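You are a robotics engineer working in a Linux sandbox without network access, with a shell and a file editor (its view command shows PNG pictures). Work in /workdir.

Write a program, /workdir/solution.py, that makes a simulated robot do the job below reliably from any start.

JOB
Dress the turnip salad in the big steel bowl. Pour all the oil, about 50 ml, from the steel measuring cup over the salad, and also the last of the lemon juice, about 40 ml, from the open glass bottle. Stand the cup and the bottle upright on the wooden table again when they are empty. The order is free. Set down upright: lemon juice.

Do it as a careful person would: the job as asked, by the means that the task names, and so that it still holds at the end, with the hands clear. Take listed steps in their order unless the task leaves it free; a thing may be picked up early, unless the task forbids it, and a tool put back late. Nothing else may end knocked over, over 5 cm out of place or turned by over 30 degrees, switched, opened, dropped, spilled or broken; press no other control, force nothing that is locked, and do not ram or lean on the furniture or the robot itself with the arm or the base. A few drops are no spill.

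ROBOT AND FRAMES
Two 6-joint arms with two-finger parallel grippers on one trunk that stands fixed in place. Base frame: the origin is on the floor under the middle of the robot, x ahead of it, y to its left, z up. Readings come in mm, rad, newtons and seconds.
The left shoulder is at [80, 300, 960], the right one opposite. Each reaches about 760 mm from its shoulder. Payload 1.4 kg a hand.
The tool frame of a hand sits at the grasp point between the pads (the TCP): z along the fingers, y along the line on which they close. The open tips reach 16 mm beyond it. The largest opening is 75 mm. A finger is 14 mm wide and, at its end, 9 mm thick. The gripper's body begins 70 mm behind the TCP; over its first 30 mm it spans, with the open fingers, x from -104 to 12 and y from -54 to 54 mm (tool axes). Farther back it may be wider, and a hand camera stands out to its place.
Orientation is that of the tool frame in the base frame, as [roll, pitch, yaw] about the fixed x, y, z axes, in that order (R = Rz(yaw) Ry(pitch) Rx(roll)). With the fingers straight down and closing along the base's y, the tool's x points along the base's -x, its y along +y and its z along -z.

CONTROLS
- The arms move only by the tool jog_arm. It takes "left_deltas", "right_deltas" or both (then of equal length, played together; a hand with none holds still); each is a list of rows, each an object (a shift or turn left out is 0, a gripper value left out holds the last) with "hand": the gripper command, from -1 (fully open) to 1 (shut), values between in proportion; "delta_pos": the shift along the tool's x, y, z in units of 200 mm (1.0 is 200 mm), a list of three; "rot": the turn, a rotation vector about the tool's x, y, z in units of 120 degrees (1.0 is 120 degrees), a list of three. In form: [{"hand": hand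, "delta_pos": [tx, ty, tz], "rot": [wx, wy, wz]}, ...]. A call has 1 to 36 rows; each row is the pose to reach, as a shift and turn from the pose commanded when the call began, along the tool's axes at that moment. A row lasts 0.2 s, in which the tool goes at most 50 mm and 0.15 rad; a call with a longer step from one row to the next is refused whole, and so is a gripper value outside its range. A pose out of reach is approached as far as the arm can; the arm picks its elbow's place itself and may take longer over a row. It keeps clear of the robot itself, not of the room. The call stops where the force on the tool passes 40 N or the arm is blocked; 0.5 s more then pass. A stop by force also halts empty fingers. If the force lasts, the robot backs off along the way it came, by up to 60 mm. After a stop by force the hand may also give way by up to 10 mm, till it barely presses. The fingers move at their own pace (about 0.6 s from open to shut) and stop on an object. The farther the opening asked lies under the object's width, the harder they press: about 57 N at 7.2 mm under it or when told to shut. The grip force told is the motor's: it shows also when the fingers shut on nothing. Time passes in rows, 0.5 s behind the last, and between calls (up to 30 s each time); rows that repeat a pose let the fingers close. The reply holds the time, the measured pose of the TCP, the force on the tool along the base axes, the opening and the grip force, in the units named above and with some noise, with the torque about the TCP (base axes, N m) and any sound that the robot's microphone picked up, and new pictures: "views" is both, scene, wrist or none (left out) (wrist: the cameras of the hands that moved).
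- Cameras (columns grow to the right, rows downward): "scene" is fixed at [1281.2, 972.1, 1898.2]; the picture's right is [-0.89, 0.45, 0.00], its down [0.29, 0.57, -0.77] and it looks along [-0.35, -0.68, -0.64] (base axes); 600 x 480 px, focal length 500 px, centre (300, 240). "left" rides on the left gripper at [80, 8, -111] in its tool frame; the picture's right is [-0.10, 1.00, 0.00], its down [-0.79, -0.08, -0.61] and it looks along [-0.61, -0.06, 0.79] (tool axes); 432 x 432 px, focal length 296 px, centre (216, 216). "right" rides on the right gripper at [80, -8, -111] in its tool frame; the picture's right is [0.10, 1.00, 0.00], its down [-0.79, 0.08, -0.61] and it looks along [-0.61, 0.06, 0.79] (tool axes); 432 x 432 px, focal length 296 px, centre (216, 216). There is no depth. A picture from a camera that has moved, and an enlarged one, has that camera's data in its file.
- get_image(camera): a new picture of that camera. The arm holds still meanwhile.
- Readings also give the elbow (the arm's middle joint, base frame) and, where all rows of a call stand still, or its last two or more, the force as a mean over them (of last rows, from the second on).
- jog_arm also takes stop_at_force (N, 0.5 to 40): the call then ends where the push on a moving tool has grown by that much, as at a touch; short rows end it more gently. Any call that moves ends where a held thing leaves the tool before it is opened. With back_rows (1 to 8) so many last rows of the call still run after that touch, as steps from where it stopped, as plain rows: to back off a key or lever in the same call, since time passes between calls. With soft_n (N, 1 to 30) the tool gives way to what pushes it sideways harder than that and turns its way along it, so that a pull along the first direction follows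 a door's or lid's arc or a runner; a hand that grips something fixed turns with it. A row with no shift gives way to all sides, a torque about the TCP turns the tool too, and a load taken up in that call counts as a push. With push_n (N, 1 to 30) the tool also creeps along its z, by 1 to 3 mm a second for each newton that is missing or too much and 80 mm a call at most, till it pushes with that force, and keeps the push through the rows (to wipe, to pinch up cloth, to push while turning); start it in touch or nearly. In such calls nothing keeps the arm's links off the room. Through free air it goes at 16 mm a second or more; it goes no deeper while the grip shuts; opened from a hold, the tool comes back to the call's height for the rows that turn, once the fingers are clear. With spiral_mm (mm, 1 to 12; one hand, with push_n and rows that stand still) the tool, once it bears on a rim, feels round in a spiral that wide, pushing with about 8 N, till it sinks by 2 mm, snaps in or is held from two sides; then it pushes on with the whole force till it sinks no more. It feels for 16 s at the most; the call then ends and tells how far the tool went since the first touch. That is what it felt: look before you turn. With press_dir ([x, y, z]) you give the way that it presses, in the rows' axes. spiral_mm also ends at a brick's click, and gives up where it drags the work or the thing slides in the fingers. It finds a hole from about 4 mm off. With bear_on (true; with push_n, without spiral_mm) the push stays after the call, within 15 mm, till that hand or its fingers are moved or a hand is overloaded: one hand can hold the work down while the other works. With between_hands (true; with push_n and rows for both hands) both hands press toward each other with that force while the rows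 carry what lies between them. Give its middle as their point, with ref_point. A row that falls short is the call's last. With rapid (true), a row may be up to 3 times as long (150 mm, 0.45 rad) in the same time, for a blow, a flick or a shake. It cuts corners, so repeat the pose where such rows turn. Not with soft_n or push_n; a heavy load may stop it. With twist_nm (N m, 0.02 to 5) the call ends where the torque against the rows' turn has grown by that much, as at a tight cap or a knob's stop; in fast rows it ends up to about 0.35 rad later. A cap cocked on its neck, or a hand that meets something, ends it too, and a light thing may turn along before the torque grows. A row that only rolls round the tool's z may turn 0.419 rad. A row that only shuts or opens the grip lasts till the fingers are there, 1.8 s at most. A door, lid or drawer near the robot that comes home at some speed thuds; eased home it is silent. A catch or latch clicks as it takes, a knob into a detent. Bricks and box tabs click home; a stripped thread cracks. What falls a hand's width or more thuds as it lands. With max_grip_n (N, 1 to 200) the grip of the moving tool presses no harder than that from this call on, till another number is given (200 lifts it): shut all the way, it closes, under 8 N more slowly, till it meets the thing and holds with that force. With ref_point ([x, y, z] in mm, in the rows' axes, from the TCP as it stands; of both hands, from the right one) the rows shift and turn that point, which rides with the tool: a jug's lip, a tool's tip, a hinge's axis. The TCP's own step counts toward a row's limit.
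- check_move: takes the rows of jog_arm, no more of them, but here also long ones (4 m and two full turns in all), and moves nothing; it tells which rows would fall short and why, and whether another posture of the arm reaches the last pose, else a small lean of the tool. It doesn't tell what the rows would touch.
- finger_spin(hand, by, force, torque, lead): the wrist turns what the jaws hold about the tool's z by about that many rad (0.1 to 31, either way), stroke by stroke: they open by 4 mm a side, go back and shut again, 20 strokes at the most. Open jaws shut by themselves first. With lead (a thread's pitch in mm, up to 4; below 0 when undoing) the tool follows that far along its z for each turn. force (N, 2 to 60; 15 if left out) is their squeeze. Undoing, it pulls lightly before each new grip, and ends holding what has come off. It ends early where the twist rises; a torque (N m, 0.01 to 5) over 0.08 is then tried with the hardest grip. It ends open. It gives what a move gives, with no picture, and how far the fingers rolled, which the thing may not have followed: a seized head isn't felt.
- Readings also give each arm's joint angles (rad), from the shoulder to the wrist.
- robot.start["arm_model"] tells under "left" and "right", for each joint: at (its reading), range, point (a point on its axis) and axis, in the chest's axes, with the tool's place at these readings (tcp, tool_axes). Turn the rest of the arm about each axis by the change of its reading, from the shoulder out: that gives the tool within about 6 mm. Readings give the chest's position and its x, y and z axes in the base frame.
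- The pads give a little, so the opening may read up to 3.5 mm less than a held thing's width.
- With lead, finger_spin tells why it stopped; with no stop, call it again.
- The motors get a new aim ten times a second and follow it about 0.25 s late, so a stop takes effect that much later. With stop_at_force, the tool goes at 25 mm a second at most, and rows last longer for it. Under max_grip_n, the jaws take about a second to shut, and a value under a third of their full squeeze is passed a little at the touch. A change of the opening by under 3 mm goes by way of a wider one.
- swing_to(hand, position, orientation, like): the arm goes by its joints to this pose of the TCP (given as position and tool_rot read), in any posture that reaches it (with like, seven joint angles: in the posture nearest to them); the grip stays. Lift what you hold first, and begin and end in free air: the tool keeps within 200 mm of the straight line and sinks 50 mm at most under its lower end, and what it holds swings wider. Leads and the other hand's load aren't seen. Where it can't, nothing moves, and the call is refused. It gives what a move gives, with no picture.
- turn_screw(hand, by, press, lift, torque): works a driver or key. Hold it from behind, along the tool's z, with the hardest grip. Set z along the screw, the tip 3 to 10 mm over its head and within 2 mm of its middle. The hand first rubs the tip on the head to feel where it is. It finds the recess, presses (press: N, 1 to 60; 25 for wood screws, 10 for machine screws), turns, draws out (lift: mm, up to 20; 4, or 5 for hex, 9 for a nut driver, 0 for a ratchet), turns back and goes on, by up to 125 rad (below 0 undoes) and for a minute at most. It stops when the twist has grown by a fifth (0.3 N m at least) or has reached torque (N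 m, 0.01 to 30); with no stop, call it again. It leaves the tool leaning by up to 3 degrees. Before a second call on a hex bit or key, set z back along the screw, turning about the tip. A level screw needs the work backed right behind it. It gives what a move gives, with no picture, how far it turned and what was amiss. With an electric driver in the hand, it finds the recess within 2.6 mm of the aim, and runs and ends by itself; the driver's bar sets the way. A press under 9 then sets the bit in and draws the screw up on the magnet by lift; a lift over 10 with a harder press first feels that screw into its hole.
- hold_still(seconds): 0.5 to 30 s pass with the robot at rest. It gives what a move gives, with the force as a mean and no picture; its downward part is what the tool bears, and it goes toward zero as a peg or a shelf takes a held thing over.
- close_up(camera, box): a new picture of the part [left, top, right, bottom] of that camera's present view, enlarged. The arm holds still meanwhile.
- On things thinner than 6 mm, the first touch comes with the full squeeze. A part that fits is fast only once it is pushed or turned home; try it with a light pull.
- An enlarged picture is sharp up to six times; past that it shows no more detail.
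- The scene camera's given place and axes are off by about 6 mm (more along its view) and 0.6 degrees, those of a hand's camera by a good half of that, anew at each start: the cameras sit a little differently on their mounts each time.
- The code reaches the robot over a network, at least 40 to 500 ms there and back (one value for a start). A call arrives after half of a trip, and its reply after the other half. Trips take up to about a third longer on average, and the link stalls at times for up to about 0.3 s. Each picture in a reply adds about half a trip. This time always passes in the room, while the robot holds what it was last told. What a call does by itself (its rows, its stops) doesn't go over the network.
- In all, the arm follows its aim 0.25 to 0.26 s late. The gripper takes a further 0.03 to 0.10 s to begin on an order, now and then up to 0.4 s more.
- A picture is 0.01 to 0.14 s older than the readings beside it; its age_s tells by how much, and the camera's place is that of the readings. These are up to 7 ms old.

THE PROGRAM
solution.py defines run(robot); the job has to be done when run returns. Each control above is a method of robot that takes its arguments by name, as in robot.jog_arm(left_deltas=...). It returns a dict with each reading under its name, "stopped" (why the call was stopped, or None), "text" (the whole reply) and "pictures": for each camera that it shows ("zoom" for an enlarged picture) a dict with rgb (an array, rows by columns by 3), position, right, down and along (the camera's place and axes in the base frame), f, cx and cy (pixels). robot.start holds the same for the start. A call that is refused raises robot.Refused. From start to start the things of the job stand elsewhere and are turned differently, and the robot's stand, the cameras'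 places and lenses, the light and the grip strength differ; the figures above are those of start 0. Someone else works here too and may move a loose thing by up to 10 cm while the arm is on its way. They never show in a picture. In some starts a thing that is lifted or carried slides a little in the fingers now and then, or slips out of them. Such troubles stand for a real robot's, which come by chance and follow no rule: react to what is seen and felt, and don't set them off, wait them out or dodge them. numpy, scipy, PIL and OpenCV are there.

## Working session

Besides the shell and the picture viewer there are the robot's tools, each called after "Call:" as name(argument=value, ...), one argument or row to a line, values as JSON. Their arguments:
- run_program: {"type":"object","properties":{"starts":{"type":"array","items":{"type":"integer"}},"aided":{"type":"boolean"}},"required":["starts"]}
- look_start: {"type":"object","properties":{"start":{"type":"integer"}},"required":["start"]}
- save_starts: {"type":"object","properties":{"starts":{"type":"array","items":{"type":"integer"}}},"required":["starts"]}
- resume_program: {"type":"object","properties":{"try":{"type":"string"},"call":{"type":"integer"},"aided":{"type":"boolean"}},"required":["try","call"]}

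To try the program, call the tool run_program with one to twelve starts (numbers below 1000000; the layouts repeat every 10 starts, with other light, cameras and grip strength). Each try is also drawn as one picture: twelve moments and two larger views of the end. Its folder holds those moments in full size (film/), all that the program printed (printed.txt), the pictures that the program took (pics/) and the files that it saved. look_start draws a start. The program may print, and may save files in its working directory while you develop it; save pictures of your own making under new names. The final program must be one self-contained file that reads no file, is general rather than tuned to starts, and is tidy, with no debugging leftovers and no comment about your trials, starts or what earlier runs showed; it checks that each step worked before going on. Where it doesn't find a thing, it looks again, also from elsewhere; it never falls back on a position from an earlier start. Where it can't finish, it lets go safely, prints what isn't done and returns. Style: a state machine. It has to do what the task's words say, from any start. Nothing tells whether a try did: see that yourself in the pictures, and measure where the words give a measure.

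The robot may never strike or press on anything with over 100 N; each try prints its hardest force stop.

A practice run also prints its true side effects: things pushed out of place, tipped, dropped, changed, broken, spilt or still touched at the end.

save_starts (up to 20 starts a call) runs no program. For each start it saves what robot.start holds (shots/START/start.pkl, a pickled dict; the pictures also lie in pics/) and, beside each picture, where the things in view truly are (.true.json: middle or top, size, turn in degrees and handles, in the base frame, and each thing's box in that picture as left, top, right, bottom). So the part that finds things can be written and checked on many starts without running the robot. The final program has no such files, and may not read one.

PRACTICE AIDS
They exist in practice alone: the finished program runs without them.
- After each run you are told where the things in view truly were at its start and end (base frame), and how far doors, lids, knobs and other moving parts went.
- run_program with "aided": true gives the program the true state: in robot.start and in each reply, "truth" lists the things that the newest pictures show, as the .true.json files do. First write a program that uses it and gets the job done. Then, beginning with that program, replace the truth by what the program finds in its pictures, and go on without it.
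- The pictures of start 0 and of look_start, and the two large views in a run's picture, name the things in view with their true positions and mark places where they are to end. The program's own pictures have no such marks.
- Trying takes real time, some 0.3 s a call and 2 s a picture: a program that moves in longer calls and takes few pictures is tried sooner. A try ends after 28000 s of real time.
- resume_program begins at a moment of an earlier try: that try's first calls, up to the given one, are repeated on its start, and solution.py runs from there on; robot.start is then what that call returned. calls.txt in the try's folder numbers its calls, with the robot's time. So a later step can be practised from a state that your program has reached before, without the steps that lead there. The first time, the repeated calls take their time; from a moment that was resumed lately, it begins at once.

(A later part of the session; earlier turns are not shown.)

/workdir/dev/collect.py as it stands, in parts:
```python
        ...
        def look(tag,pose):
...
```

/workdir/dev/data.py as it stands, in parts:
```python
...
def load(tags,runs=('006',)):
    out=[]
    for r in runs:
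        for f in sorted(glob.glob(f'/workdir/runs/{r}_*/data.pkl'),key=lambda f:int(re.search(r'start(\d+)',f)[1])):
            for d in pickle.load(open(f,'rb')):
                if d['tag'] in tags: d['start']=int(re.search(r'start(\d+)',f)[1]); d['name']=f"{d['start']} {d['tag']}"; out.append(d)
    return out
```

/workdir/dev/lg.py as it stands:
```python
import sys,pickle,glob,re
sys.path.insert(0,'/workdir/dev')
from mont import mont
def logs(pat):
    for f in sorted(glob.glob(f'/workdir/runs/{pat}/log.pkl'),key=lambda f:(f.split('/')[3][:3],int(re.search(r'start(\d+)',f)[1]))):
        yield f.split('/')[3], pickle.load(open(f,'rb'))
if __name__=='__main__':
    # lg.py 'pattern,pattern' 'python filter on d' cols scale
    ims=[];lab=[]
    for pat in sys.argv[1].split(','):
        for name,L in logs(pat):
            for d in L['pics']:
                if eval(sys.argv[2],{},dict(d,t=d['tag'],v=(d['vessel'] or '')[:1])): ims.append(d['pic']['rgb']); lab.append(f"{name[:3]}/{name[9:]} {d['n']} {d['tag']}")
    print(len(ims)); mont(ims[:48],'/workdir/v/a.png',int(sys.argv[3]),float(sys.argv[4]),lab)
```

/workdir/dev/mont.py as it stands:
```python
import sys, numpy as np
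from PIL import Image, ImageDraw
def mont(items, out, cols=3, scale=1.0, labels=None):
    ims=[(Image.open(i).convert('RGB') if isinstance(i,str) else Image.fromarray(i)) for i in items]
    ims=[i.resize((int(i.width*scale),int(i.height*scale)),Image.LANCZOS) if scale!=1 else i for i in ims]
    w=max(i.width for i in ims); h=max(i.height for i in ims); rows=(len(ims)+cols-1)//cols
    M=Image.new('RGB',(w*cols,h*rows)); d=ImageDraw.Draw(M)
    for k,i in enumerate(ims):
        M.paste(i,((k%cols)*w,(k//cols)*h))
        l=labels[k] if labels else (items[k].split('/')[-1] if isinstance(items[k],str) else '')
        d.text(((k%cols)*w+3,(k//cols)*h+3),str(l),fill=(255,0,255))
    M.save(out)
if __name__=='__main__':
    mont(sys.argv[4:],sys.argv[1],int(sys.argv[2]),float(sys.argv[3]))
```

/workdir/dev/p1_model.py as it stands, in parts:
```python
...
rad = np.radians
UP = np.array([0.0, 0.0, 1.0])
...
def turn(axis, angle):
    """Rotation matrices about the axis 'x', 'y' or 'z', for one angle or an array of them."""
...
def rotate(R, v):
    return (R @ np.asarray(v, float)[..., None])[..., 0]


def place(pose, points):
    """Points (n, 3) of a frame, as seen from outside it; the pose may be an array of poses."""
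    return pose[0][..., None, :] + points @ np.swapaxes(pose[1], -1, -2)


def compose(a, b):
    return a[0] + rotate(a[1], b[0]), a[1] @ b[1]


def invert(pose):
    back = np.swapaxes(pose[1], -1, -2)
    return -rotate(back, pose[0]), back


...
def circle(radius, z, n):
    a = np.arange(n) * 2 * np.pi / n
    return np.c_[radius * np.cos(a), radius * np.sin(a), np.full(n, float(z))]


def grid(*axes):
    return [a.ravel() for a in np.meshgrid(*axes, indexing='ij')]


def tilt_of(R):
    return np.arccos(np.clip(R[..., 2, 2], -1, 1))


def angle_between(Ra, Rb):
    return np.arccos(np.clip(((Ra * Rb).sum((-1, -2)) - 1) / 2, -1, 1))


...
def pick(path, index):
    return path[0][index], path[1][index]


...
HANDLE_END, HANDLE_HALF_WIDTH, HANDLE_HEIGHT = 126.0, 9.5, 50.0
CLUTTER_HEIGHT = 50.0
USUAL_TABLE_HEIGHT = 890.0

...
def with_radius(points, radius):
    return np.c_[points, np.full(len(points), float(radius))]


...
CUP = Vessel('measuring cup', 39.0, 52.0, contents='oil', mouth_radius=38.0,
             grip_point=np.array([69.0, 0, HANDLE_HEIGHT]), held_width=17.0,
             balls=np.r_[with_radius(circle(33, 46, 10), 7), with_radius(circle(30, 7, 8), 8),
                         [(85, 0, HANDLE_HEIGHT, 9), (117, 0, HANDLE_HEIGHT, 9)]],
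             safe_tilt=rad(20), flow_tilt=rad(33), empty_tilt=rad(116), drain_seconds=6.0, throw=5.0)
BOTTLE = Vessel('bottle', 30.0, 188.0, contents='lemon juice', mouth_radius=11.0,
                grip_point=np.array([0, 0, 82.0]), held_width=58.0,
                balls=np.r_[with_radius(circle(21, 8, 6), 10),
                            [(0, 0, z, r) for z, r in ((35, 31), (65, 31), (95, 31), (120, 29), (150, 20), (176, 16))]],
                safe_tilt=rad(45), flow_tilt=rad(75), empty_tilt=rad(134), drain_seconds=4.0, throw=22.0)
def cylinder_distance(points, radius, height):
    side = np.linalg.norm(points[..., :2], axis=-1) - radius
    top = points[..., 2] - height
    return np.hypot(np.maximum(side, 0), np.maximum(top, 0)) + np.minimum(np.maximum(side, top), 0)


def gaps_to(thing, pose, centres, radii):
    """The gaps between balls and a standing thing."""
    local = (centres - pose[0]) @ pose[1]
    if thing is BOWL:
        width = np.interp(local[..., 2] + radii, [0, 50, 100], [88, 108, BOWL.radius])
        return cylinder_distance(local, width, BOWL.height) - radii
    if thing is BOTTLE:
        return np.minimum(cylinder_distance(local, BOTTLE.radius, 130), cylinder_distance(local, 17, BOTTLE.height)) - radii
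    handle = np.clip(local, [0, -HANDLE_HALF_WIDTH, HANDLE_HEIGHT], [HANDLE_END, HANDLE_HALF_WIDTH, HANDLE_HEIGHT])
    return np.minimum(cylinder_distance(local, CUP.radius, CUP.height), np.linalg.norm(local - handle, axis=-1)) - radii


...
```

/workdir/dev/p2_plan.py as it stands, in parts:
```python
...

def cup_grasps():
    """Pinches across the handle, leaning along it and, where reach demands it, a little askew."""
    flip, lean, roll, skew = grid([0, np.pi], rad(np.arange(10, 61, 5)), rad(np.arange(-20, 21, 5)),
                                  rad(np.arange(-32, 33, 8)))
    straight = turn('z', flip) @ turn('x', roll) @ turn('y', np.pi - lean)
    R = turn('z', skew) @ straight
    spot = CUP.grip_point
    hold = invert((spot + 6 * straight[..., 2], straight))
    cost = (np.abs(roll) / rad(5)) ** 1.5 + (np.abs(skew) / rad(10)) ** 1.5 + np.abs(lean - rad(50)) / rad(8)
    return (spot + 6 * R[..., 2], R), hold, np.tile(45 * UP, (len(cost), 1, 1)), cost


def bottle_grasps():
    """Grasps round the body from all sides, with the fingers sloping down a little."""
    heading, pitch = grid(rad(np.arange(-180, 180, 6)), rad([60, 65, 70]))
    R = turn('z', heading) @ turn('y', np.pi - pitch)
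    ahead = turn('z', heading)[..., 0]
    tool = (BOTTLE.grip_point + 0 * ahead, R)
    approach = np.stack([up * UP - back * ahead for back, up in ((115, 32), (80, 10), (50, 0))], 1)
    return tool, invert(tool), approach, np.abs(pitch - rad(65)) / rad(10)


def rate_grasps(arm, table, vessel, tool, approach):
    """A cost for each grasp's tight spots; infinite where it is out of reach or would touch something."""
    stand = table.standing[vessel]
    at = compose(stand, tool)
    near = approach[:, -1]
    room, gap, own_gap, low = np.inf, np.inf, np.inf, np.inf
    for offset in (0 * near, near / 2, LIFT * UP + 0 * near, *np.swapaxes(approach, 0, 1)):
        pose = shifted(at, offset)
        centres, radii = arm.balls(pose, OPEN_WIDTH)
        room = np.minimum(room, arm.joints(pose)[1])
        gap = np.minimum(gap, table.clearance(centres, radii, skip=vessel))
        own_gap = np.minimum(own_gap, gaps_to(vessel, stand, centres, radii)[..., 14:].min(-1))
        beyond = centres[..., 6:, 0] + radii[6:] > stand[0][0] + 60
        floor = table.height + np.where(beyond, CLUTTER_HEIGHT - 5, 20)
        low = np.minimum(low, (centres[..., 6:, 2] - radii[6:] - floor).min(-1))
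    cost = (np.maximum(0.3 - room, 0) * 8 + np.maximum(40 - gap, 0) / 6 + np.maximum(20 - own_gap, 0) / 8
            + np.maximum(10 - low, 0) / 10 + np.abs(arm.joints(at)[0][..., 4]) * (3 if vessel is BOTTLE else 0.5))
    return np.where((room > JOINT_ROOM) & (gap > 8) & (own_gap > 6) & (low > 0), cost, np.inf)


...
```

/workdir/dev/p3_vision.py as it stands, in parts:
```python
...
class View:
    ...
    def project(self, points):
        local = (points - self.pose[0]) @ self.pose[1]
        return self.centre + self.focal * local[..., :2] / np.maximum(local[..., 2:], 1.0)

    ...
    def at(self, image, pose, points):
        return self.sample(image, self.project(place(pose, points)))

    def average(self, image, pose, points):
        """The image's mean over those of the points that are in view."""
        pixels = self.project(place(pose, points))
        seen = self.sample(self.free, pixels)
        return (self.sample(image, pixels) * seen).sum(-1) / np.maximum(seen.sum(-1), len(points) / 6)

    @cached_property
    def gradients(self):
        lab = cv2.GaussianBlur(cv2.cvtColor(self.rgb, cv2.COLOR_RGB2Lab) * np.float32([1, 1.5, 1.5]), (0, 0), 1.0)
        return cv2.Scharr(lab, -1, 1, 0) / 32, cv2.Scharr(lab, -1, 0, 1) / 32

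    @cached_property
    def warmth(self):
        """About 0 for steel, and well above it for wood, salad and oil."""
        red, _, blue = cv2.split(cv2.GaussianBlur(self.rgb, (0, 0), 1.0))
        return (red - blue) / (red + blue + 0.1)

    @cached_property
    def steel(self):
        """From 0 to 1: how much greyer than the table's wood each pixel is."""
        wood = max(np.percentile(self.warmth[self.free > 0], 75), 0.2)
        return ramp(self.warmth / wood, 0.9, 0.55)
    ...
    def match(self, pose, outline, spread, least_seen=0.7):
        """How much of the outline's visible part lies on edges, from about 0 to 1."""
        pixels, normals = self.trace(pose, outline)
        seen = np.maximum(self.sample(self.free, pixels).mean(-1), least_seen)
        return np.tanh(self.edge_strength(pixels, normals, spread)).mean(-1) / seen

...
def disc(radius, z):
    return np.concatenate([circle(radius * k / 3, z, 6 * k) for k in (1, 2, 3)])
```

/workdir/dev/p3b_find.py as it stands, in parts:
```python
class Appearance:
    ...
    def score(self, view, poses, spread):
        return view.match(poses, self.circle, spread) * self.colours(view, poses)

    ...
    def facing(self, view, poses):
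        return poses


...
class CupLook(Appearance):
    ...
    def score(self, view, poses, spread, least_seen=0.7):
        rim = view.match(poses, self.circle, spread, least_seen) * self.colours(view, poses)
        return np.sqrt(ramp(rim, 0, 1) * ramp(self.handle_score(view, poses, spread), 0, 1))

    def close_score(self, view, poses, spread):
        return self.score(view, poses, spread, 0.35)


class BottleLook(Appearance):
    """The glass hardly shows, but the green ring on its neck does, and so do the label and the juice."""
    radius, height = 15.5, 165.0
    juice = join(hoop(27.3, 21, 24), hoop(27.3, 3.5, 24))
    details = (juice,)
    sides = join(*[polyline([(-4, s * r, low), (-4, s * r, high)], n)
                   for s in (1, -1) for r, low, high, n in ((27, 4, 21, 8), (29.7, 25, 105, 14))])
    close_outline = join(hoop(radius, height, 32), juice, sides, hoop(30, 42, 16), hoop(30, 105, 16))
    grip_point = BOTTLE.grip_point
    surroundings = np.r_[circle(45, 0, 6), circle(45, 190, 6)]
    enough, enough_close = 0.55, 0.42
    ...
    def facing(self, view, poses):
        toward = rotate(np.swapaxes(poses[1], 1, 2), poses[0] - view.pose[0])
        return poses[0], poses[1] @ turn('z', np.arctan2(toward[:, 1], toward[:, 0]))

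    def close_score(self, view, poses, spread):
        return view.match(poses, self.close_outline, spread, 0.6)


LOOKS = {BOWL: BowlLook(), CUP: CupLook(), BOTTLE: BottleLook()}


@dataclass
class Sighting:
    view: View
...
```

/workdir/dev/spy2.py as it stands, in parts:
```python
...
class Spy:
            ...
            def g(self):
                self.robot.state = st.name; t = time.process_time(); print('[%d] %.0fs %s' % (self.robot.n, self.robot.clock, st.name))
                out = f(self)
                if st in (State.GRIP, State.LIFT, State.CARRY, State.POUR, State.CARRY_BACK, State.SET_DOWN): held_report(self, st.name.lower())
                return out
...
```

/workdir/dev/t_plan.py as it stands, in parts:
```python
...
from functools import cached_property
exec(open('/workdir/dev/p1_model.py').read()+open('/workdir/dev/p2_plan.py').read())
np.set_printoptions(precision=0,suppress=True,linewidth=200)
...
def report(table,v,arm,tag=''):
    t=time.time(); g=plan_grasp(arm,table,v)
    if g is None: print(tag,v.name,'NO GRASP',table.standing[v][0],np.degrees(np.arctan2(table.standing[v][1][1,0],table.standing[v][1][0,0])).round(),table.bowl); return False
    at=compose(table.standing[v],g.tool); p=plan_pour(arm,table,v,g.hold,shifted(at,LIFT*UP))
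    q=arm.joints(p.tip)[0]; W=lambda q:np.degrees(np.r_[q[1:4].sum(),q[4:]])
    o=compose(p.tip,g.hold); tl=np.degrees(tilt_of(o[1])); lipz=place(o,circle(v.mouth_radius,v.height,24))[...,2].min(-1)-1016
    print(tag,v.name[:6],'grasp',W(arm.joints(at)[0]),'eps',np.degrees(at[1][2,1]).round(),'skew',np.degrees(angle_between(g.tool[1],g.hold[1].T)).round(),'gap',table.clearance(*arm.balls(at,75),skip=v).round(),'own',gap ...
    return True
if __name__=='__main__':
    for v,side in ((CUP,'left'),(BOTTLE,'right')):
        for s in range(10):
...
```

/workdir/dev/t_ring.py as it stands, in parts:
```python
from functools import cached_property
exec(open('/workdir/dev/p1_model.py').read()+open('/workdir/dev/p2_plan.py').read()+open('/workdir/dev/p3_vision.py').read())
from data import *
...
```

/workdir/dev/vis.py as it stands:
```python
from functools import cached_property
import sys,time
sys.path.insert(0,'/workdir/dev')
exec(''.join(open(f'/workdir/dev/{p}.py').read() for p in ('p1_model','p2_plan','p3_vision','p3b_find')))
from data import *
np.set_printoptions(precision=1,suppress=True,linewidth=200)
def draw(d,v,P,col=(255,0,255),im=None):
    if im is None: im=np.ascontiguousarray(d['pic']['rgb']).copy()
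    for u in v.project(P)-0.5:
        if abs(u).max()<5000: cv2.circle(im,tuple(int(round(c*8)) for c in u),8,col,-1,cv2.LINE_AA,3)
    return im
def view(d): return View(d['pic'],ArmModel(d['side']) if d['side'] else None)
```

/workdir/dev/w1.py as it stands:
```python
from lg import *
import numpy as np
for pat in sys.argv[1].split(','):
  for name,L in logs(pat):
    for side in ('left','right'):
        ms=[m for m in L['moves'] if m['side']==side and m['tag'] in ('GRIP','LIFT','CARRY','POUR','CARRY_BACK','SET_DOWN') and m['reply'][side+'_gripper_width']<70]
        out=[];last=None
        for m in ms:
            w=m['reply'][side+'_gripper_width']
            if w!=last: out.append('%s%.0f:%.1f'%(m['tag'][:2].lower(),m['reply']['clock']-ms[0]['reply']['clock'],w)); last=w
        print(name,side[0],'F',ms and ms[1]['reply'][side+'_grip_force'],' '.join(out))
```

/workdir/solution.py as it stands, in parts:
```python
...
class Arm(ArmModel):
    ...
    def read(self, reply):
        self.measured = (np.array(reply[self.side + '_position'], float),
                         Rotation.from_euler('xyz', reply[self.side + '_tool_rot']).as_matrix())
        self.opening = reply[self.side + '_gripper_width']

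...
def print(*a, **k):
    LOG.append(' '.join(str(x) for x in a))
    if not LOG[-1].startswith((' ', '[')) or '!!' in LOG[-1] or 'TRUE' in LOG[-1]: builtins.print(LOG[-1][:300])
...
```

View /workdir/v/a.png

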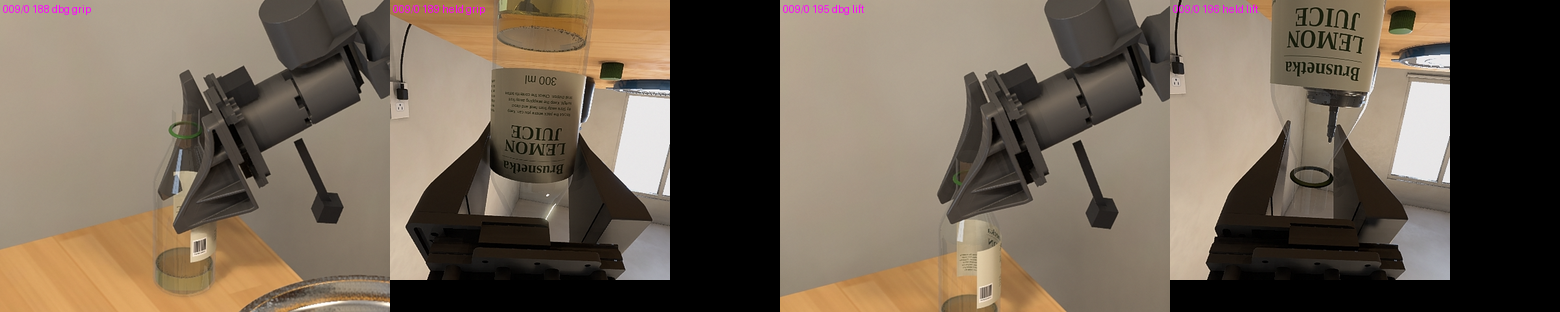

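```bash
cd /workdir/dev; python - <<'EOF'
from lg import *
import numpy as np
np.set_printoptions(precision=2,suppress=True,linewidth=200)
for name,L in logs('009_start0'):
    for m in L['moves']:
        if 186<=m['n']<=199:
            r=m['reply']; print(m['n'],m['tag'],r['clock'],r['right_position'],'aim before',m['aim'][0],r['right_gripper_width'],r['right_joint angles'],r['right_contact_force'],len(m['kw']['right_deltas']))
            if m['n']==197: print(r['text'][-400:])
rows=pickle.load(open('/workdir/v/rows.pkl','rb'))
src=open('p1_model.py').read()+f'''
rows={rows!r}
def run(robot):
    poses=[(np.zeros(3),np.eye(3))]+[(np.array(r['delta_pos'])*200,Rotation.from_rotvec(np.array(r['rot'])*rad(120)).as_matrix()) for r in rows]
    for a,b in zip(poses,poses[1:]):
        s,R=compose(invert(a),b)
        r=robot.jog_arm(left_deltas=[dict(delta_pos=(s/200).tolist(),rot=(Rotation.from_matrix(R).as_rotvec()/rad(120)).tolist())],views='wrist')
        t=[t for t in r['truth'] if t['name']=='measuring cup']
        print(r['clock'],r['left_position'],r['left_gripper_width'],r['stopped'],t and (t[0]['centre'],t[0]['tilt']))
        if r['left_gripper_width']<5: break
'''
open('/workdir/solution.py','w').write(src)
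EOF
grep -rh -i "out of reach\|stopped in" ../runs/00[2-6]*/printed.txt | cut -c1-330 | sort | uniq | head
```

```text
186 GRIP 295.1 [573.8, -411.5, 998.7] aim before [ 572.66 -411.79  996.04] 74.9 [-0.204, 0.232, 0.0, 1.974, -0.298, 1.592, -0.031] [-5.6, 0.2, -0.6] 3
187 GRIP 297.0 [573.7, -412.2, 999.2] aim before [ 575.89 -411.69  996.09] 59.3 [-0.206, 0.232, 0.0, 1.974, -0.298, 1.59, -0.033] [-3.6, 1.2, 0.3] 4
190 LIFT 300.6 [568.0, -410.2, 1001.6] aim before [ 575.89 -411.69  996.09] 59.3 [-0.204, 0.225, 0.0, 1.89, -0.115, 1.59, -0.033] [0.4, 0.1, -5.2] 6
191 LIFT 302.2 [575.6, -411.9, 1054.5] aim before [ 576.02 -411.34 1035.67] 49.3 [-0.208, 0.169, 0.0, 1.852, -0.15, 1.581, -0.035] [-0.3, 0.4, -2.1] 3
192 LIFT 303.7 [576.1, -412.3, 1054.6] aim before [ 578.99 -412.4  1073.67] 35.4 [-0.206, 0.171, 0.0, 1.854, -0.157, 1.587, -0.037] [-0.8, -0.5, 0.1] 3
193 LIFT 305.3 [576.6, -411.6, 1053.8] aim before [ 577.63 -412.43 1057.66] 35.6 [-0.204, 0.171, 0.0, 1.857, -0.162, 1.588, -0.035] [-4.4, 1.2, 1.6] 3
194 LIFT 306.9 [576.4, -413.1, 1053.3] aim before [ 575.28 -411.96 1041.69] 35.6 [-0.208, 0.171, 0.0, 1.862, -0.171, 1.588, -0.035] [-1.5, 0.3, 4.6] 3
197 LET_GO 309.9 [576.9, -413.1, 1055.4] aim before [ 571.93 -412.08 1026.71] 74.6 [-0.208, 0.171, 0.0, 1.859, -0.173, 1.587, -0.035] [1.3, -0.6, 1.3] 4
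-0.208, 0.171, 0.0, 1.859, -0.173, 1.587, -0.035]
right_elbow: [124.4, -310.5, 1219.9]
right hand out of reach, approached as far as the arm can: row 1 (row 1: the arm can't take that pose from this posture; short by 0.0 mm and 0.07 rad)
right joints allow a turn about the tool's z of: [2.094, -1.92]
chest position: [-0.1, 0.1, 960.0]
chest axes: [[1.0, 0.0, 0.0], [0.0, 1.0, 0.0], [0.0, 0.0, 1.0]]
198 LET_GO 313.1 [463.0, -389.0, 1061.3] aim before [ 576.9 -413.1 1055.4] 74.6 [-0.208, -0.284, 0.0, 2.262, -0.122, 1.587, -0.035] [4.0, -1.2, 1.6] 11
199 SIGHT 316.4 [382.1, -139.3, 1161.0] aim before [ 464.41 -389.19 1087.4 ] 74.6 [0.471, 0.04, 0.0, 1.147, 1.239, 1.597, 0.026] [-3.4, -2.8, -5.1] 12
left hand out of reach, approached as far as the arm can: row 5 (row 5: joint 4 at its end (1 is at the shoulder); short by 32.0 mm and 0.0 rad)
right hand out of reach, approached as far as the arm can: row 5 (row 5: joint 4 at its end (1 is at the shoulder); short by 30.0 mm and 0.0 rad)
```

Call:
resume_program(
  try="009_start6",
  call=42,
  aided=true,
)

```text
start 6: the program ran to its end; ended at 64 s after 10 calls; force stops 0; side effects: measuring cup is still touched; picture: runs/010_start6/film.png
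truly, at the start (base frame, mm): measuring cup middle [536.0, 310.0, 916.0], turned -46.0 degrees; steel salad bowl middle [570.0, -33.0, 953.0], turned 90.0 degrees; prep table top [896.0, 108.0, 890.0], turned 90.0 degrees; lemon juice bottle middle [471.0, -268.0, 984.0], turned 121.0 degrees; small glass prep bowl middle [703.0, 420.0, 913.0], turned 90.0 degrees; lemon juice bottle cap middle [720.0, -280.0, 901.0], turned 90.0 degrees
truly, at the end (base frame, mm): measuring cup middle [482.0, 275.0, 1072.0], turned -65.0 degrees; steel salad bowl middle [570.0, -33.0, 953.0], turned 90.0 degrees; prep table top [896.0, 108.0, 890.0], turned 90.0 degrees; lemon juice bottle middle [471.0, -268.0, 984.0], turned 121.0 degrees; small glass prep bowl middle [703.0, 420.0, 913.0], turned 90.0 degrees; measuring tablespoon middle [782.0, 213.0, 900.0], turned 38.0 degrees; small glass prep bowl middle [799.0, 311.0, 913.0], turned 170.0 degrees; small glass prep bowl middle [714.0, 523.0, 913.0], turned 130.0 degrees
54.1 [557.6, 290.3, 994.1] 17.6 None ([540.0, 312.0, 966.0], 0)
55.2 [551.3, 287.7, 1007.6] 18.8 None ([549.0, 294.0, 950.0], 30)
56.4 [538.8, 284.2, 1017.9] 17.5 None ([538.0, 289.0, 960.0], 29)
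57.5 [528.3, 282.7, 1036.6] 17.5 None ([529.0, 286.0, 979.0], 30)
58.6 [518.6, 279.5, 1054.8] 17.5 None ([521.0, 283.0, 997.0], 31)
59.7 [509.5, 279.2, 1070.2] 17.5 None ([512.0, 282.0, 1013.0], 32)
60.8 [498.9, 276.7, 1086.7] 17.5 None ([502.0, 279.0, 1030.0], 32)
61.9 [488.3, 274.5, 1104.2] 17.5 None ([492.0, 277.0, 1049.0], 33)
63.0 [481.3, 273.4, 1116.3] 17.5 None ([486.0, 275.0, 1061.0], 34)
64.2 [476.6, 274.2, 1126.2] 17.5 None ([482.0, 275.0, 1072.0], 34)
```

```bash
cd /workdir; ls runs/010_start6/pics | head -40; python dev/mont.py v/a.png 5 0.7 $(ls runs/010_start6/pics/*left.png | head -5) 
```

```text
052_zoom.json
052_zoom.png
053_left.json
053_left.png
054_left.json
054_left.png
055_left.json
055_left.png
056_left.json
056_left.png
057_left.json
057_left.png
059_left.json
059_left.png
060_left.json
060_left.png
061_left.json
061_left.png
062_left.json
062_left.png
063_left.json
063_left.png
```

View /workdir/v/a.png

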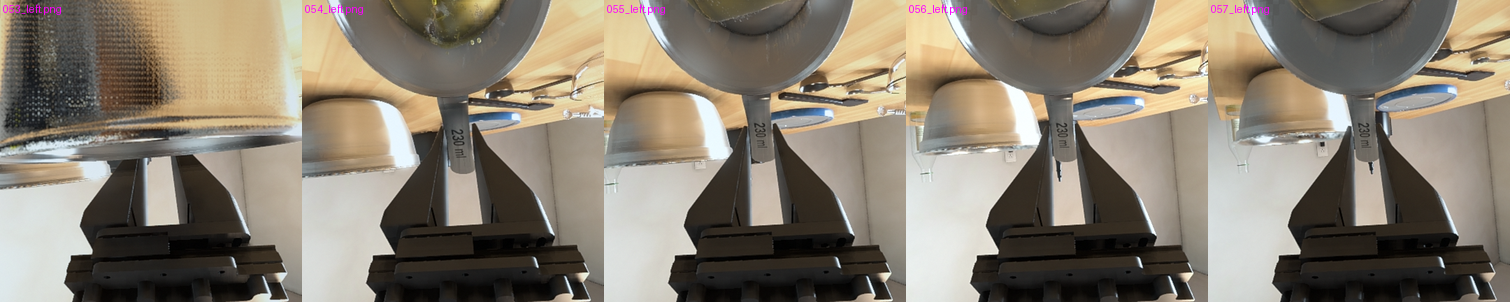

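```bash
cd /workdir/dev
python - <<'EOF'
from vis import *
from lg import logs
import json
print([t for t in json.load(open('/workdir/shots/2/pics/000_scene.true.json'))['things'] if 'cup' in t['name']])
ims=[]
for name,L in logs('009_start[24]'):
    for d in L['pics']:
        if d.get('found') and d['found'][0]=='measuring cup' and d['side'] and d['n']<120 and d['found'][1][0][0]<800:
            v=view(d); p=d['found'][1]
            u=v.project(place(p,circle(55,25,12))); lo=u.min(0).astype(int)-10; hi=u.max(0).astype(int)+10
            im=cv2.resize(d['pic']['rgb'],None,fx=3,fy=3,interpolation=cv2.INTER_CUBIC)
            for r,z,c in ((39.3,51.5,(255,0,255)),(35,1,(255,0,0)),(34.5,14,(0,255,255))):
                for q in v.project(place(p,circle(r,z,40)))*3: cv2.circle(im,tuple(q.round().astype(int)),1,c,-1)
            ims.append(im[max(lo[1],0)*3:hi[1]*3,max(lo[0],0)*3:hi[0]*3]); print(name,d['n'],d['tag'])
        if name.endswith('4') and d['tag']=='held lift' and d['vessel'][0]=='m': ims.append(d['pic']['rgb'])
mont(ims,'/workdir/v/a.png',4,0.8)
EOF
python t_plan.py | cut -c1-110 | head -10
```

```text
[{'name': 'measuring cup', 'centre': [485.0, 256.0, 916.0], 'size': [165.0, 78.0, 52.0], 'yaw': -91.0, 'tilt': 0, 'foot_top_z': [890.0, 942.0], 'handles': [[484.0, 207.0, 940.0]], 'box': [388, 259, 424, 320]}]
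009_start2 19 SIGHT
009_start4 21 SIGHT
009_start4 115 INSPECT
0 measur grasp [130.  12.  23.] eps 10.0 skew 0.0 gap 98.0 own 8.0 room 0.33 | pour [120.   8.  20.] [45. 32. 
1 measur grasp [150. -42. -49.] eps 0.0 skew 0.0 gap 173.0 own 7.0 room 0.49 | pour [135. -24. -20.] [  68.  -
2 measur grasp [176. -50. -85.] eps 0.0 skew 24.0 gap 49.0 own 39.0 room 0.40 | pour [142. -40. -41.] [  75.  
3 measur grasp [168.  49.  75.] eps 0.0 skew 0.0 gap 108.0 own 7.0 room 0.58 | pour [128.  24.  20.] [60. 24. 
4 measur grasp [170. -49. -77.] eps 0.0 skew 8.0 gap 113.0 own 37.0 room 0.49 | pour [150. -40. -51.] [  75.  
5 measur grasp [167.  49.  74.] eps 0.0 skew 0.0 gap 142.0 own 7.0 room 0.47 | pour [135.  24.  20.] [60. 24. 
6 measur grasp [145.  38.  41.] eps 0.0 skew 0.0 gap 152.0 own 7.0 room 0.71 | pour [128.  16.  10.] [60. 24. 
7 measur grasp [154. -44. -55.] eps 0.0 skew 8.0 gap 44.0 own 10.0 room 0.43 | pour [128. -24. -20.] [  68.  -
8 measur grasp [175.  50.  83.] eps 0.0 skew 8.0 gap 158.0 own 8.0 room 0.50 | pour [128.  24.  20.] [60. 24. 
9 measur grasp [136.  27.  26.] eps 0.0 skew 0.0 gap 65.0 own 7.0 room 0.82 | pour [135.  24.  20.] [60. 24. 9
```

View /workdir/v/a.png

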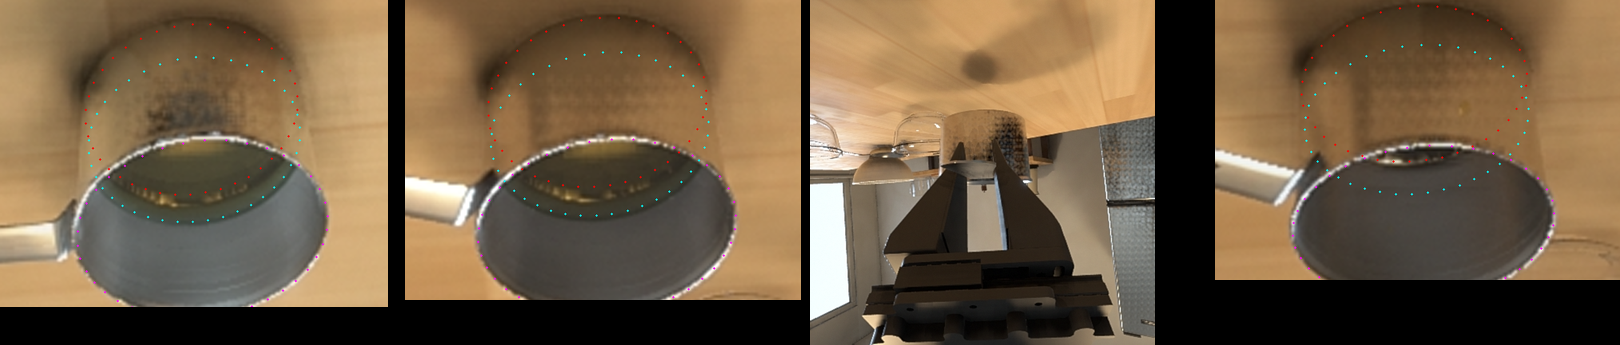

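```bash
cd /workdir/dev; cp p2_plan.py old/p2_handle.py; cp p1_model.py old/p1_handle.py; cp p3b_find.py old/p3b_handle.py; python - <<'EOF'
s=open('p2_plan.py').read()
a=s.index('def cup_grasps'); b=s.index('def bottle_grasps')
s=s[:a]+'''def cup_grasps():
    """Pinches of the wall, well above the oil, with the fingers leaning along it. The handle is too thin to pinch safely."""
    around, flip, lean = grid(rad(np.arange(40, 321, 8)), [0, np.pi], rad([30, 37.5, 45, 52.5]))
    wall = turn('z', around - np.pi / 2)
    R = wall @ turn('x', -CUP_TAPER) @ turn('z', flip) @ turn('y', np.pi - lean)
    position = rotate(wall, [0, CUP.radius - 3, CUP.height - 12]) + 2 * R[..., 2] * [1, 1, 0]
    tool = position, R
    return tool, invert(tool), np.tile(50 * UP, (len(lean), 1, 1)), np.abs(lean - rad(42)) / rad(10)


'''+s[b:]
s=s.replace("""        own_gap = np.minimum(own_gap, gaps_to(vessel, stand, centres, radii)[..., 14:].min(-1))
""","""        own_gap = np.minimum(own_gap, gaps_to(vessel, stand, centres, radii)[..., 14:].min(-1))
        if vessel is CUP:
            own_gap = np.minimum(own_gap, handle_distance((centres - stand[0]) @ stand[1], radii).min(-1))
""")
open('p2_plan.py','w').write(s)
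s=open('p1_model.py').read()
s=s.replace("""    handle = np.clip(local, [0, -HANDLE_HALF_WIDTH, HANDLE_HEIGHT], [HANDLE_END, HANDLE_HALF_WIDTH, HANDLE_HEIGHT])
    return np.minimum(cylinder_distance(local, CUP.radius, CUP.height), np.linalg.norm(local - handle, axis=-1)) - radii
""","""    return np.minimum(cylinder_distance(local, CUP.radius, CUP.height) - radii, handle_distance(local, radii))
""")
s=s.replace('''def gaps_to(thing''','''def handle_distance(points, radii):
    nearest = np.clip(points, [CUP.radius, -HANDLE_HALF_WIDTH, HANDLE_HEIGHT], [HANDLE_END, HANDLE_HALF_WIDTH, HANDLE_HEIGHT])
    return np.linalg.norm(points - nearest, axis=-1) - radii


def gaps_to(thing''')
s=s.replace("CLUTTER_HEIGHT = 50.0\n","CUP_TAPER = rad(3)\nCLUTTER_HEIGHT = 50.0\n")
s=s.replace("grip_point=np.array([69.0, 0, HANDLE_HEIGHT]), held_width=17.0,","grip_point=np.array([0, 0, 50.0]), held_width=4.0,")
s=s.replace("with_radius(circle(30, 7, 8), 8)","with_radius(circle(30, 6, 10), 8)")
open('p1_model.py','w').write(s)
s=open('t_plan.py').read()
s=s.replace("""'eps',np.degrees(at[1][2,1]).round(),'skew',np.degrees(angle_between(g.tool[1],g.hold[1].T)).round(),""","""'az',np.degrees(np.arctan2(g.tool[0][1],g.tool[0][0])).round(),'lean',np.degrees(np.pi-tilt_of(g.tool[1])).round(),""")
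s=s.replace("for v,side in ((CUP,'left'),(BOTTLE,'right')):","for v,side in ((CUP,'left'),(BOTTLE,'right'))[:int(sys.argv[1]) if len(sys.argv)>1 else 2]:")
open('t_plan.py','w').write(s)
EOF
python t_plan.py 1
```

```text
0 measur grasp [135.   0.   5.] az -70.0 lean 45.0 gap 95.0 own 39.0 room 0.63 | pour [128. -16. -10.] [ 68. -32. -92.] tilt [  9. 116.] lip [76. 65. 49. 35. 50.] room 0.27 0.14 35 1.9s
1 measur grasp [135.  -0.  -5.] az 38.0 lean 45.0 gap 202.0 own 39.0 room 1.07 | pour [135.  -8. -10.] [68. 32. 92.] tilt [  1. 116.] lip [76. 61. 44. 34.] room 0.56 0.27 36 2.0s
2 measur grasp [136.  11.   7.] az 174.0 lean 45.0 gap 199.0 own 39.0 room 1.04 | pour [135. -16. -20.] [30. -0. 61.] tilt [  2. 118.] lip [ 88.  98. 106. 111. 195.] room 0.27 0.08 33 3.7s
3 measur grasp [135.   6.   2.] az 166.0 lean 45.0 gap 178.0 own 39.0 room 0.96 | pour [135.  -8. -10.] [ 30. -16. 102.] tilt [  1. 122.] lip [ 82.  85.  88.  90. 175.] room 0.35 0.08 31 3.1s
4 measur grasp [140. -22. -20.] az 42.0 lean 45.0 gap 198.0 own 34.0 room 0.86 | pour [135. -24. -20.] [ 68. -32. -92.] tilt [  5. 116.] lip [76. 63. 46. 33. 56.] room 0.25 0.23 42 3.9s
5 measur grasp [137.  16.  21.] az -38.0 lean 45.0 gap 143.0 own 39.0 room 1.05 | pour [135. -16. -10.] [ 68. -32. -92.] tilt [  2. 116.] lip [76. 64. 47. 35. 53.] room 0.49 0.27 36 6.0s
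6 measur grasp [135.   1.   5.] az -46.0 lean 45.0 gap 154.0 own 39.0 room 1.07 | pour [135. -24. -20.] [ 68. -32. -92.] tilt [  5. 116.] lip [76. 61. 46. 34. 56.] room 0.27 0.26 37 2.1s
7 measur grasp [136. -12. -16.] az 38.0 lean 45.0 gap 47.0 own 39.0 room 1.02 | pour [135.  -8. -10.] [68. 32. 92.] tilt [  1. 116.] lip [76. 61. 44. 34.] room 0.35 0.32 23 2.0s
8 measur grasp [141.  24.  22.] az 158.0 lean 45.0 gap 221.0 own 39.0 room 1.01 | pour [135.  -8. -10.] [ 37. -24. 112.] tilt [  1. 120.] lip [ 75.  71.  74.  75. 135. 184.] room 0.47 0.07 35 8.5s
9 measur grasp [135.   1.   5.] az -62.0 lean 45.0 gap 62.0 own 39.0 room 1.07 | pour [142. -32. -31.] [ 68. -32. -92.] tilt [  3. 116.] lip [76. 61. 43. 33. 49.] room 0.30 0.26 30 2.2s
```

```bash
cd /workdir; grep -h "find salad bowl scene" runs/009_start4/log.txt runs/009_start0/log.txt | cut -c1-130; for s in 3 8; do sed -n '/INSPECT/,/PARK/p' runs/009_start$s/log.txt | head -14| cut -c1-150; done; sed -n '/PARK/,/GRIP/p' runs/009_start5/log.txt | cut -c1-150 | head -24; grep -h "find measuring cup left\|find bottle right" runs/009*/log.txt | grep -v none | sed -E 's/.*(cup|bottle).*score/\1/' | sort | awk '{printf "%s %s; ", $1, $2}'
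```

```text
      [4] find salad bowl scene [ 514.9 -125.6  911.7] score 0.82 lean 0.5 err [  0.9 -12.6  21.7] yaw 0
      [18] find salad bowl scene [ 517.4 -118.6  894.7] score 0.80 lean 0.4 err [ 3.4 -5.6  4.7] yaw 0
      [38] find salad bowl scene [ 510.7 -119.5  897.2] score 0.71 lean 0.4 err [-3.3 -6.5  7.2] yaw 0
      [43] find salad bowl scene [ 505.6 -136.9  886.9] score 0.71 lean 0.7 err [ -8.4 -23.9  -3.1] yaw 0
      [47] find salad bowl scene [ 505.5 -136.5  887.2] score 0.70 lean 0.7 err [ -8.5 -23.5  -2.8] yaw 0
      [50] find salad bowl scene [ 510.5 -119.9  897.3] score 0.69 lean 0.2 err [-3.5 -6.9  7.3] yaw 0
      [54] find salad bowl scene [ 509.1 -125.1  894.2] score 0.68 lean 0.4 err [ -4.9 -12.1   4.2] yaw 0
      [57] find salad bowl scene [ 504.8 -139.6  885.2] score 0.67 lean 0.8 err [ -9.2 -26.6  -4.8] yaw 0
      [61] find salad bowl scene [ 508.4 -127.9  892.4] score 0.68 lean 0.4 err [ -5.6 -14.9   2.4] yaw 0
      [64] find salad bowl scene [ 507.  -132.3  889.8] score 0.67 lean 0.5 err [ -7.  -19.3  -0.2] yaw 0
      [67] find salad bowl scene [ 505.6 -135.7  888.3] score 0.73 lean 0.9 err [ -8.4 -22.7  -1.7] yaw 0
      [91] find salad bowl scene [ 510.6 -119.8  897.3] score 0.69 lean 0.3 err [-3.4 -6.8  7.3] yaw 0
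      [121] find salad bowl scene [ 510.7 -119.9  897. ] score 0.81 lean 0.3 err [-3.3 -6.9  7. ] yaw 0
      [151] find salad bowl scene [ 515.7 -103.3  890.6] score 0.74 lean 0.4 err [1.7 9.7 0.6] yaw 0
      [155] find salad bowl scene [ 515.4 -103.9  890.3] score 0.83 lean 0.4 err [1.4 9.1 0.3] yaw 0
      [159] find salad bowl scene [ 515.3 -104.3  889.9] score 0.76 lean 0.4 err [ 1.3  8.7 -0.1] yaw 0
      [182] find salad bowl scene [ 515.3 -104.1  890.1] score 0.83 lean 0.4 err [1.3 8.9 0.1] yaw 0
      [4] find salad bowl scene [585.9 -73.  869.5] score 0.78 lean 1.1 err [  3.9   2.  -20.5] yaw 0
      [18] find salad bowl scene [580.2 -83.6 881.2] score 0.81 lean 1.0 err [-1.8 -8.6 -8.8] yaw 0
      [42] find salad bowl scene [576.6 -76.6 892.3] score 0.81 lean 1.0 err [-5.4 -1.6  2.3] yaw 0
      [46] find salad bowl scene [576.5 -76.7 892.2] score 0.81 lean 1.0 err [-5.5 -1.7  2.2] yaw 0
      [68] find salad bowl scene [575.6 -78.8 890.7] score 0.81 lean 1.0 err [-6.4 -3.8  0.7] yaw 0
      [94] find salad bowl scene [576.5 -76.  893.8] score 0.81 lean 1.0 err [-5.5 -1.   3.8] yaw 0
      [99] find salad bowl scene [575.8 -77.5 892.6] score 0.73 lean 1.1 err [-6.2 -2.5  2.6] yaw 0
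      [102] find salad bowl scene [582.7 -61.9 906.6] score 0.71 lean 0.1 err [ 0.7 13.1 16.6] yaw 0
      [106] find salad bowl scene [581.5 -65.3 903.9] score 0.72 lean 0.1 err [-0.5  9.7 13.9] yaw 0
      [109] find salad bowl scene [575.3 -78.6 891.7] score 0.71 lean 1.0 err [-6.7 -3.6  1.7] yaw 0
      [112] find salad bowl scene [581.1 -65.4 903.5] score 0.76 lean 0.2 err [-0.9  9.6 13.5] yaw 0
      [134] find salad bowl scene [574.4 -80.5 890.3] score 0.68 lean 1.0 err [-7.6 -5.5  0.3] yaw 0
      [163] find salad bowl scene [576.4 -76.3 893.7] score 0.80 lean 1.1 err [-5.6 -1.3  3.7] yaw 0
      [203] find salad bowl scene [579.9 -56.3 908.7] score 0.82 lean 1.1 err [-2.1 18.7 18.7] yaw 0
      [232] find salad bowl scene [584.7 -47.7 915. ] score 0.70 lean 0.5 err [ 2.7 27.3 25. ] yaw 0
      [237] find salad bowl scene [581.9 -53.2 909.9] score 0.78 lean 1.0 err [-0.1 21.8 19.9] yaw 0
      [241] find salad bowl scene [580.3 -57.1 906.8] score 0.80 lean 1.0 err [-1.7 17.9 16.8] yaw 0
      [264] find salad bowl scene [582.3 -52.4 910.6] score 0.76 lean 0.9 err [ 0.3 22.6 20.6] yaw 0
[89] 110s INSPECT
      [93] find measuring cup scene none
      [97] find measuring cup scene none
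      [101] find measuring cup scene none
      [104] find measuring cup left [479.4 229.8 899.8] score 0.91 lean 3.3 err [8.2 0.5 9.8] yaw 1
[105] 124s PARK
[190] 233s INSPECT
      [193] find bottle right [ 515.1 -440.6  890.1] score 0.88 lean 1.8 err [ 2.1 -2.6  0.1] yaw 0
[193] 235s PARK
[95] 150s INSPECT
      [99] find measuring cup scene none
      [103] find measuring cup scene none
      [107] find measuring cup scene none
      [110] find measuring cup left [445.7 313.4 895.7] score 0.90 lean 3.1 err [ 3.8 -5.2  5.7] yaw 1
[111] 170s PARK
[195] 302s INSPECT
      [198] find bottle right [ 556.8 -260.5  892.4] score 0.85 lean 1.5 err [1.8 5.5 2.4] yaw 0
[198] 304s PARK
[91] 112s PARK
[92] 115s NEXT_VESSEL
[92] 115s SIGHT
      [95] find salad bowl right [506.5 -76.3 882.3] score 0.88 lean 3.7 err [  6.5 -11.3  -7.7] yaw 0
      [97] find salad bowl scene [495.4 -57.1 894.1] score 0.74 lean 0.1 err [-4.6  7.9  4.1] yaw 0
      [100] find bottle right [ 591.3 -259.3  877.7] score 0.80 lean 6.5 err [ 44.3  -3.3 -12.3] yaw 0
[100] 122s APPROACH
[101] 127s ALIGN
      [105] track 0.63 off [-44.    7.5  -9.4] lean [4.2 3.7] miss 1.3
bottle: it is not where it was seen
[105] 131s LET_GO
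[107] 136s SIGHT
      [110] find salad bowl right [506.2 -75.7 882.5] score 0.89 lean 3.6 err [  6.2 -10.7  -7.5] yaw 0
      [112] find salad bowl scene [506.4 -77.  893.4] score 0.74 lean 0.0 err [  6.4 -12.    3.4] yaw 0
      [115] find bottle right [ 546.6 -265.6  882. ] score 0.81 lean 4.3 err [-0.4 -9.6 -8. ] yaw 0
[115] 143s APPROACH
[116] 147s ALIGN
      [118] track 0.68 off [  1.6  11.8 -17. ] lean [3.9 3.2] miss 0.8
      [124] track 0.63 off [-0.5  0.5  0.6] lean [4.1 2.9] miss 1.3
      [130] track 0.59 off [0.2 1.3 0.3] lean [4.  3.3] miss 1.0
      [133] track 0.57 off [-0.1  1.   0.6] lean [3.8 3.4] miss 0.9
[133] 167s GRIP
[199] 248s PARK
[200] 253s NEXT_VESSEL
bottle 0.77; bottle 0.78; bottle 0.80; bottle 0.80; bottle 0.80; bottle 0.81; bottle 0.82; bottle 0.83; bottle 0.83; bottle 0.83; bottle 0.83; bottle 0.84; bottle 0.85; bottle 0.85; bottle 0.87; bottle 0.87; bottle 0.88; bottle 0.88; bottle 0.88; bottle 0.88; cup 0.63; cup 0.67; cup 0.88; cup 0.88; cup 0.89; cup 0.89; cup 0.89; cup 0.90; cup 0.90; cup 0.90; cup 0.90; cup 0.90; cup 0.91; cup 0.91; cup 0.91; cup 0.91; cup 0.91; cup 0.91; cup 0.91; 
```

```bash
cd /workdir/dev; python lg.py '009_start3,009_start8' "v=='m' and t=='INSPECT' and side and n<112" 8 0.45
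```

```text
4
```

View /workdir/v/a.png

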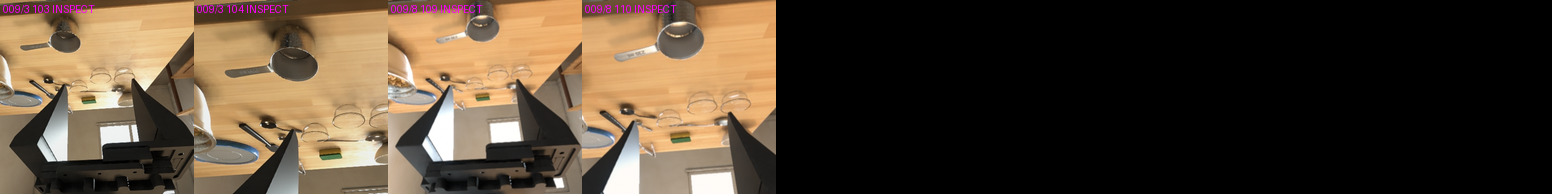

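```bash
cd /workdir/dev; for f in ../runs/00[9]*/log.txt; do sed -n '/PARK/,$p' $f | grep track | awk '{printf "%s ", $3}'; echo; done; cat > t_empty.py <<'EOF'
from vis import *
from lg import logs
ims=[];lab=[]
which=sys.argv[1]
for pat in sys.argv[2].split(','):
  for name,L in logs(pat):
    for d in L['pics']:
        if d.get('found') and d['found'][0]==which and d['side'] and d['found'][1][0][0]<800:
            v=view(d); p=d['found'][1]; thing=CUP if which[0]=='m' else BOTTLE; look=LOOKS[thing]
            val=look.liquid(v,p)
            print(name,d['n'],'EMPTY' if d['pours'] else 'full ',np.round(val,3).tolist())
            u=v.project(place(p,np.r_[circle(45,0,12),circle(45,55,12)])); lo=np.maximum(u.min(0).astype(int),0); hi=u.max(0).astype(int)
            ims.append(cv2.resize(d['pic']['rgb'][lo[1]:hi[1],lo[0]:hi[0]],(150,150))); lab.append(f"{name[9:]} {'E' if d['pours'] else 'F'} {np.ravel(val)[0]:.2f}")
mont(ims[:60],'/workdir/v/%s.png'%which[0],10,1,lab)
EOF
python - <<'EOF'
s=open('/workdir/dev/p3_vision.py').read()
s=s.replace('''    @cached_property
    def greenness(self):''','''    @cached_property
    def yellowness(self):
        """Above 0 for oil and juice, below it for the redder wood."""
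        red, green, blue = cv2.split(cv2.GaussianBlur(self.rgb, (0, 0), 1.0))
        return (2 * green - red - blue) / (red + green + blue + 0.1)

    @cached_property
    def greenness(self):''')
open('/workdir/dev/p3_vision.py','w').write(s)
s=open('/workdir/dev/p3b_find.py').read()
s=s.replace('''    def close_score(self, view, poses, spread):
        return self.score(view, poses, spread, 0.35)
''','''    def close_score(self, view, poses, spread):
        return self.score(view, poses, spread, 0.35)

    def liquid(self, view, pose):
        """How much yellower the inside is low down than near the rim, as far as it shows through the opening."""
        eye = (view.pose[0] - pose[0]) @ pose[1]
        wall = np.concatenate([circle(36, z, 48) for z in range(2, 46, 2)] + [disc(30, 2)])
        through_rim = wall + (eye - wall) * (self.height - wall[:, 2:]) / (eye[2] - wall[:, 2:])
        wall = wall[np.hypot(*through_rim[:, :2].T) < self.radius - 4]
        low, high = wall[wall[:, 2] < 12], wall[wall[:, 2] > 24]
        if len(low) < 5:
            return 0.0
        return np.median(view.at(view.yellowness, pose, low)) - np.median(view.at(view.yellowness, pose, high))
''')
s=s.replace('''        return view.match(poses, self.close_outline, spread, 0.6)
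''','''        return view.match(poses, self.close_outline, spread, 0.6)

    def liquid(self, view, pose):
        """How much yellower the foot is than the table beside it."""
        pose = pick(self.facing(view, (pose[0][None], pose[1][None])), 0)
        inside, beside = [np.stack(grid([-15, -5, 5], across, [5, 10]), -1) for across in ([-12, -4, 4, 12], [-48, -40, 40, 48])]
        return np.median(view.at(view.yellowness, pose, inside)) - np.median(view.at(view.yellowness, pose, beside))
''')
open('/workdir/dev/p3b_find.py','w').write(s)
EOF
python t_empty.py 'measuring cup' '008*,009*' | awk '{printf "%s %s %s; ", substr($1,5), $3, $4}'; echo; python t_empty.py bottle '008*,009*' | awk '{printf "%s %s %s; ", substr($1,5), $3, $4}'; python mont.py ../v/a.png 1 1 ../v/m.png ../v/b.png
```

```text
0.59 0.60 0.59 0.58 0.66 0.61 0.58 0.59 
0.53 0.54 0.53 0.48 
0.60 0.56 0.58 0.59 
0.53 0.48 0.52 0.51 
0.60 0.59 0.57 0.58 
0.63 0.68 0.63 0.59 0.57 
0.64 0.61 0.60 0.57 
0.51 0.50 0.56 0.56 
0.63 0.61 0.60 0.55 
start9 full 0.03799999877810478; start9 EMPTY -0.0010000000474974513; start0 full 0.041999999433755875; start0 full 0.04399999976158142; start0 EMPTY 0.0020000000949949026; start1 full 0.03799999877810478; start1 EMPTY 0.0010000000474974513; start2 full 0.052000001072883606; start3 full 0.03799999877810478; start3 EMPTY 0.0010000000474974513; start4 full 0.0430000014603138; start4 EMPTY -0.0; start5 full 0.04600000008940697; start5 EMPTY 0.003000000026077032; start6 full 0.03200000151991844; start7 full 0.020999999716877937; start7 EMPTY 0.0020000000949949026; start8 full 0.03700000047683716; start8 EMPTY -0.0010000000474974513; 
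start9 full 0.0; start9 EMPTY 0.012000000104308128; start0 full 0.026000000536441803; start0 full 0.027000000700354576; start0 EMPTY 0.0; start1 full 0.02199999988079071; start1 EMPTY 0.0010000000474974513; start2 full 0.02199999988079071; start2 EMPTY -0.009999999776482582; start3 full 0.0; start3 EMPTY -0.0010000000474974513; start4 full 0.0; start4 EMPTY 0.0010000000474974513; start5 full 0.0; start5 full 0.0; start5 EMPTY 0.0; start6 full 0.0; start6 EMPTY 0.0; start7 full 0.02800000086426735; start7 EMPTY 0.0; start8 full 0.0; start8 EMPTY 0.007000000216066837; 
```

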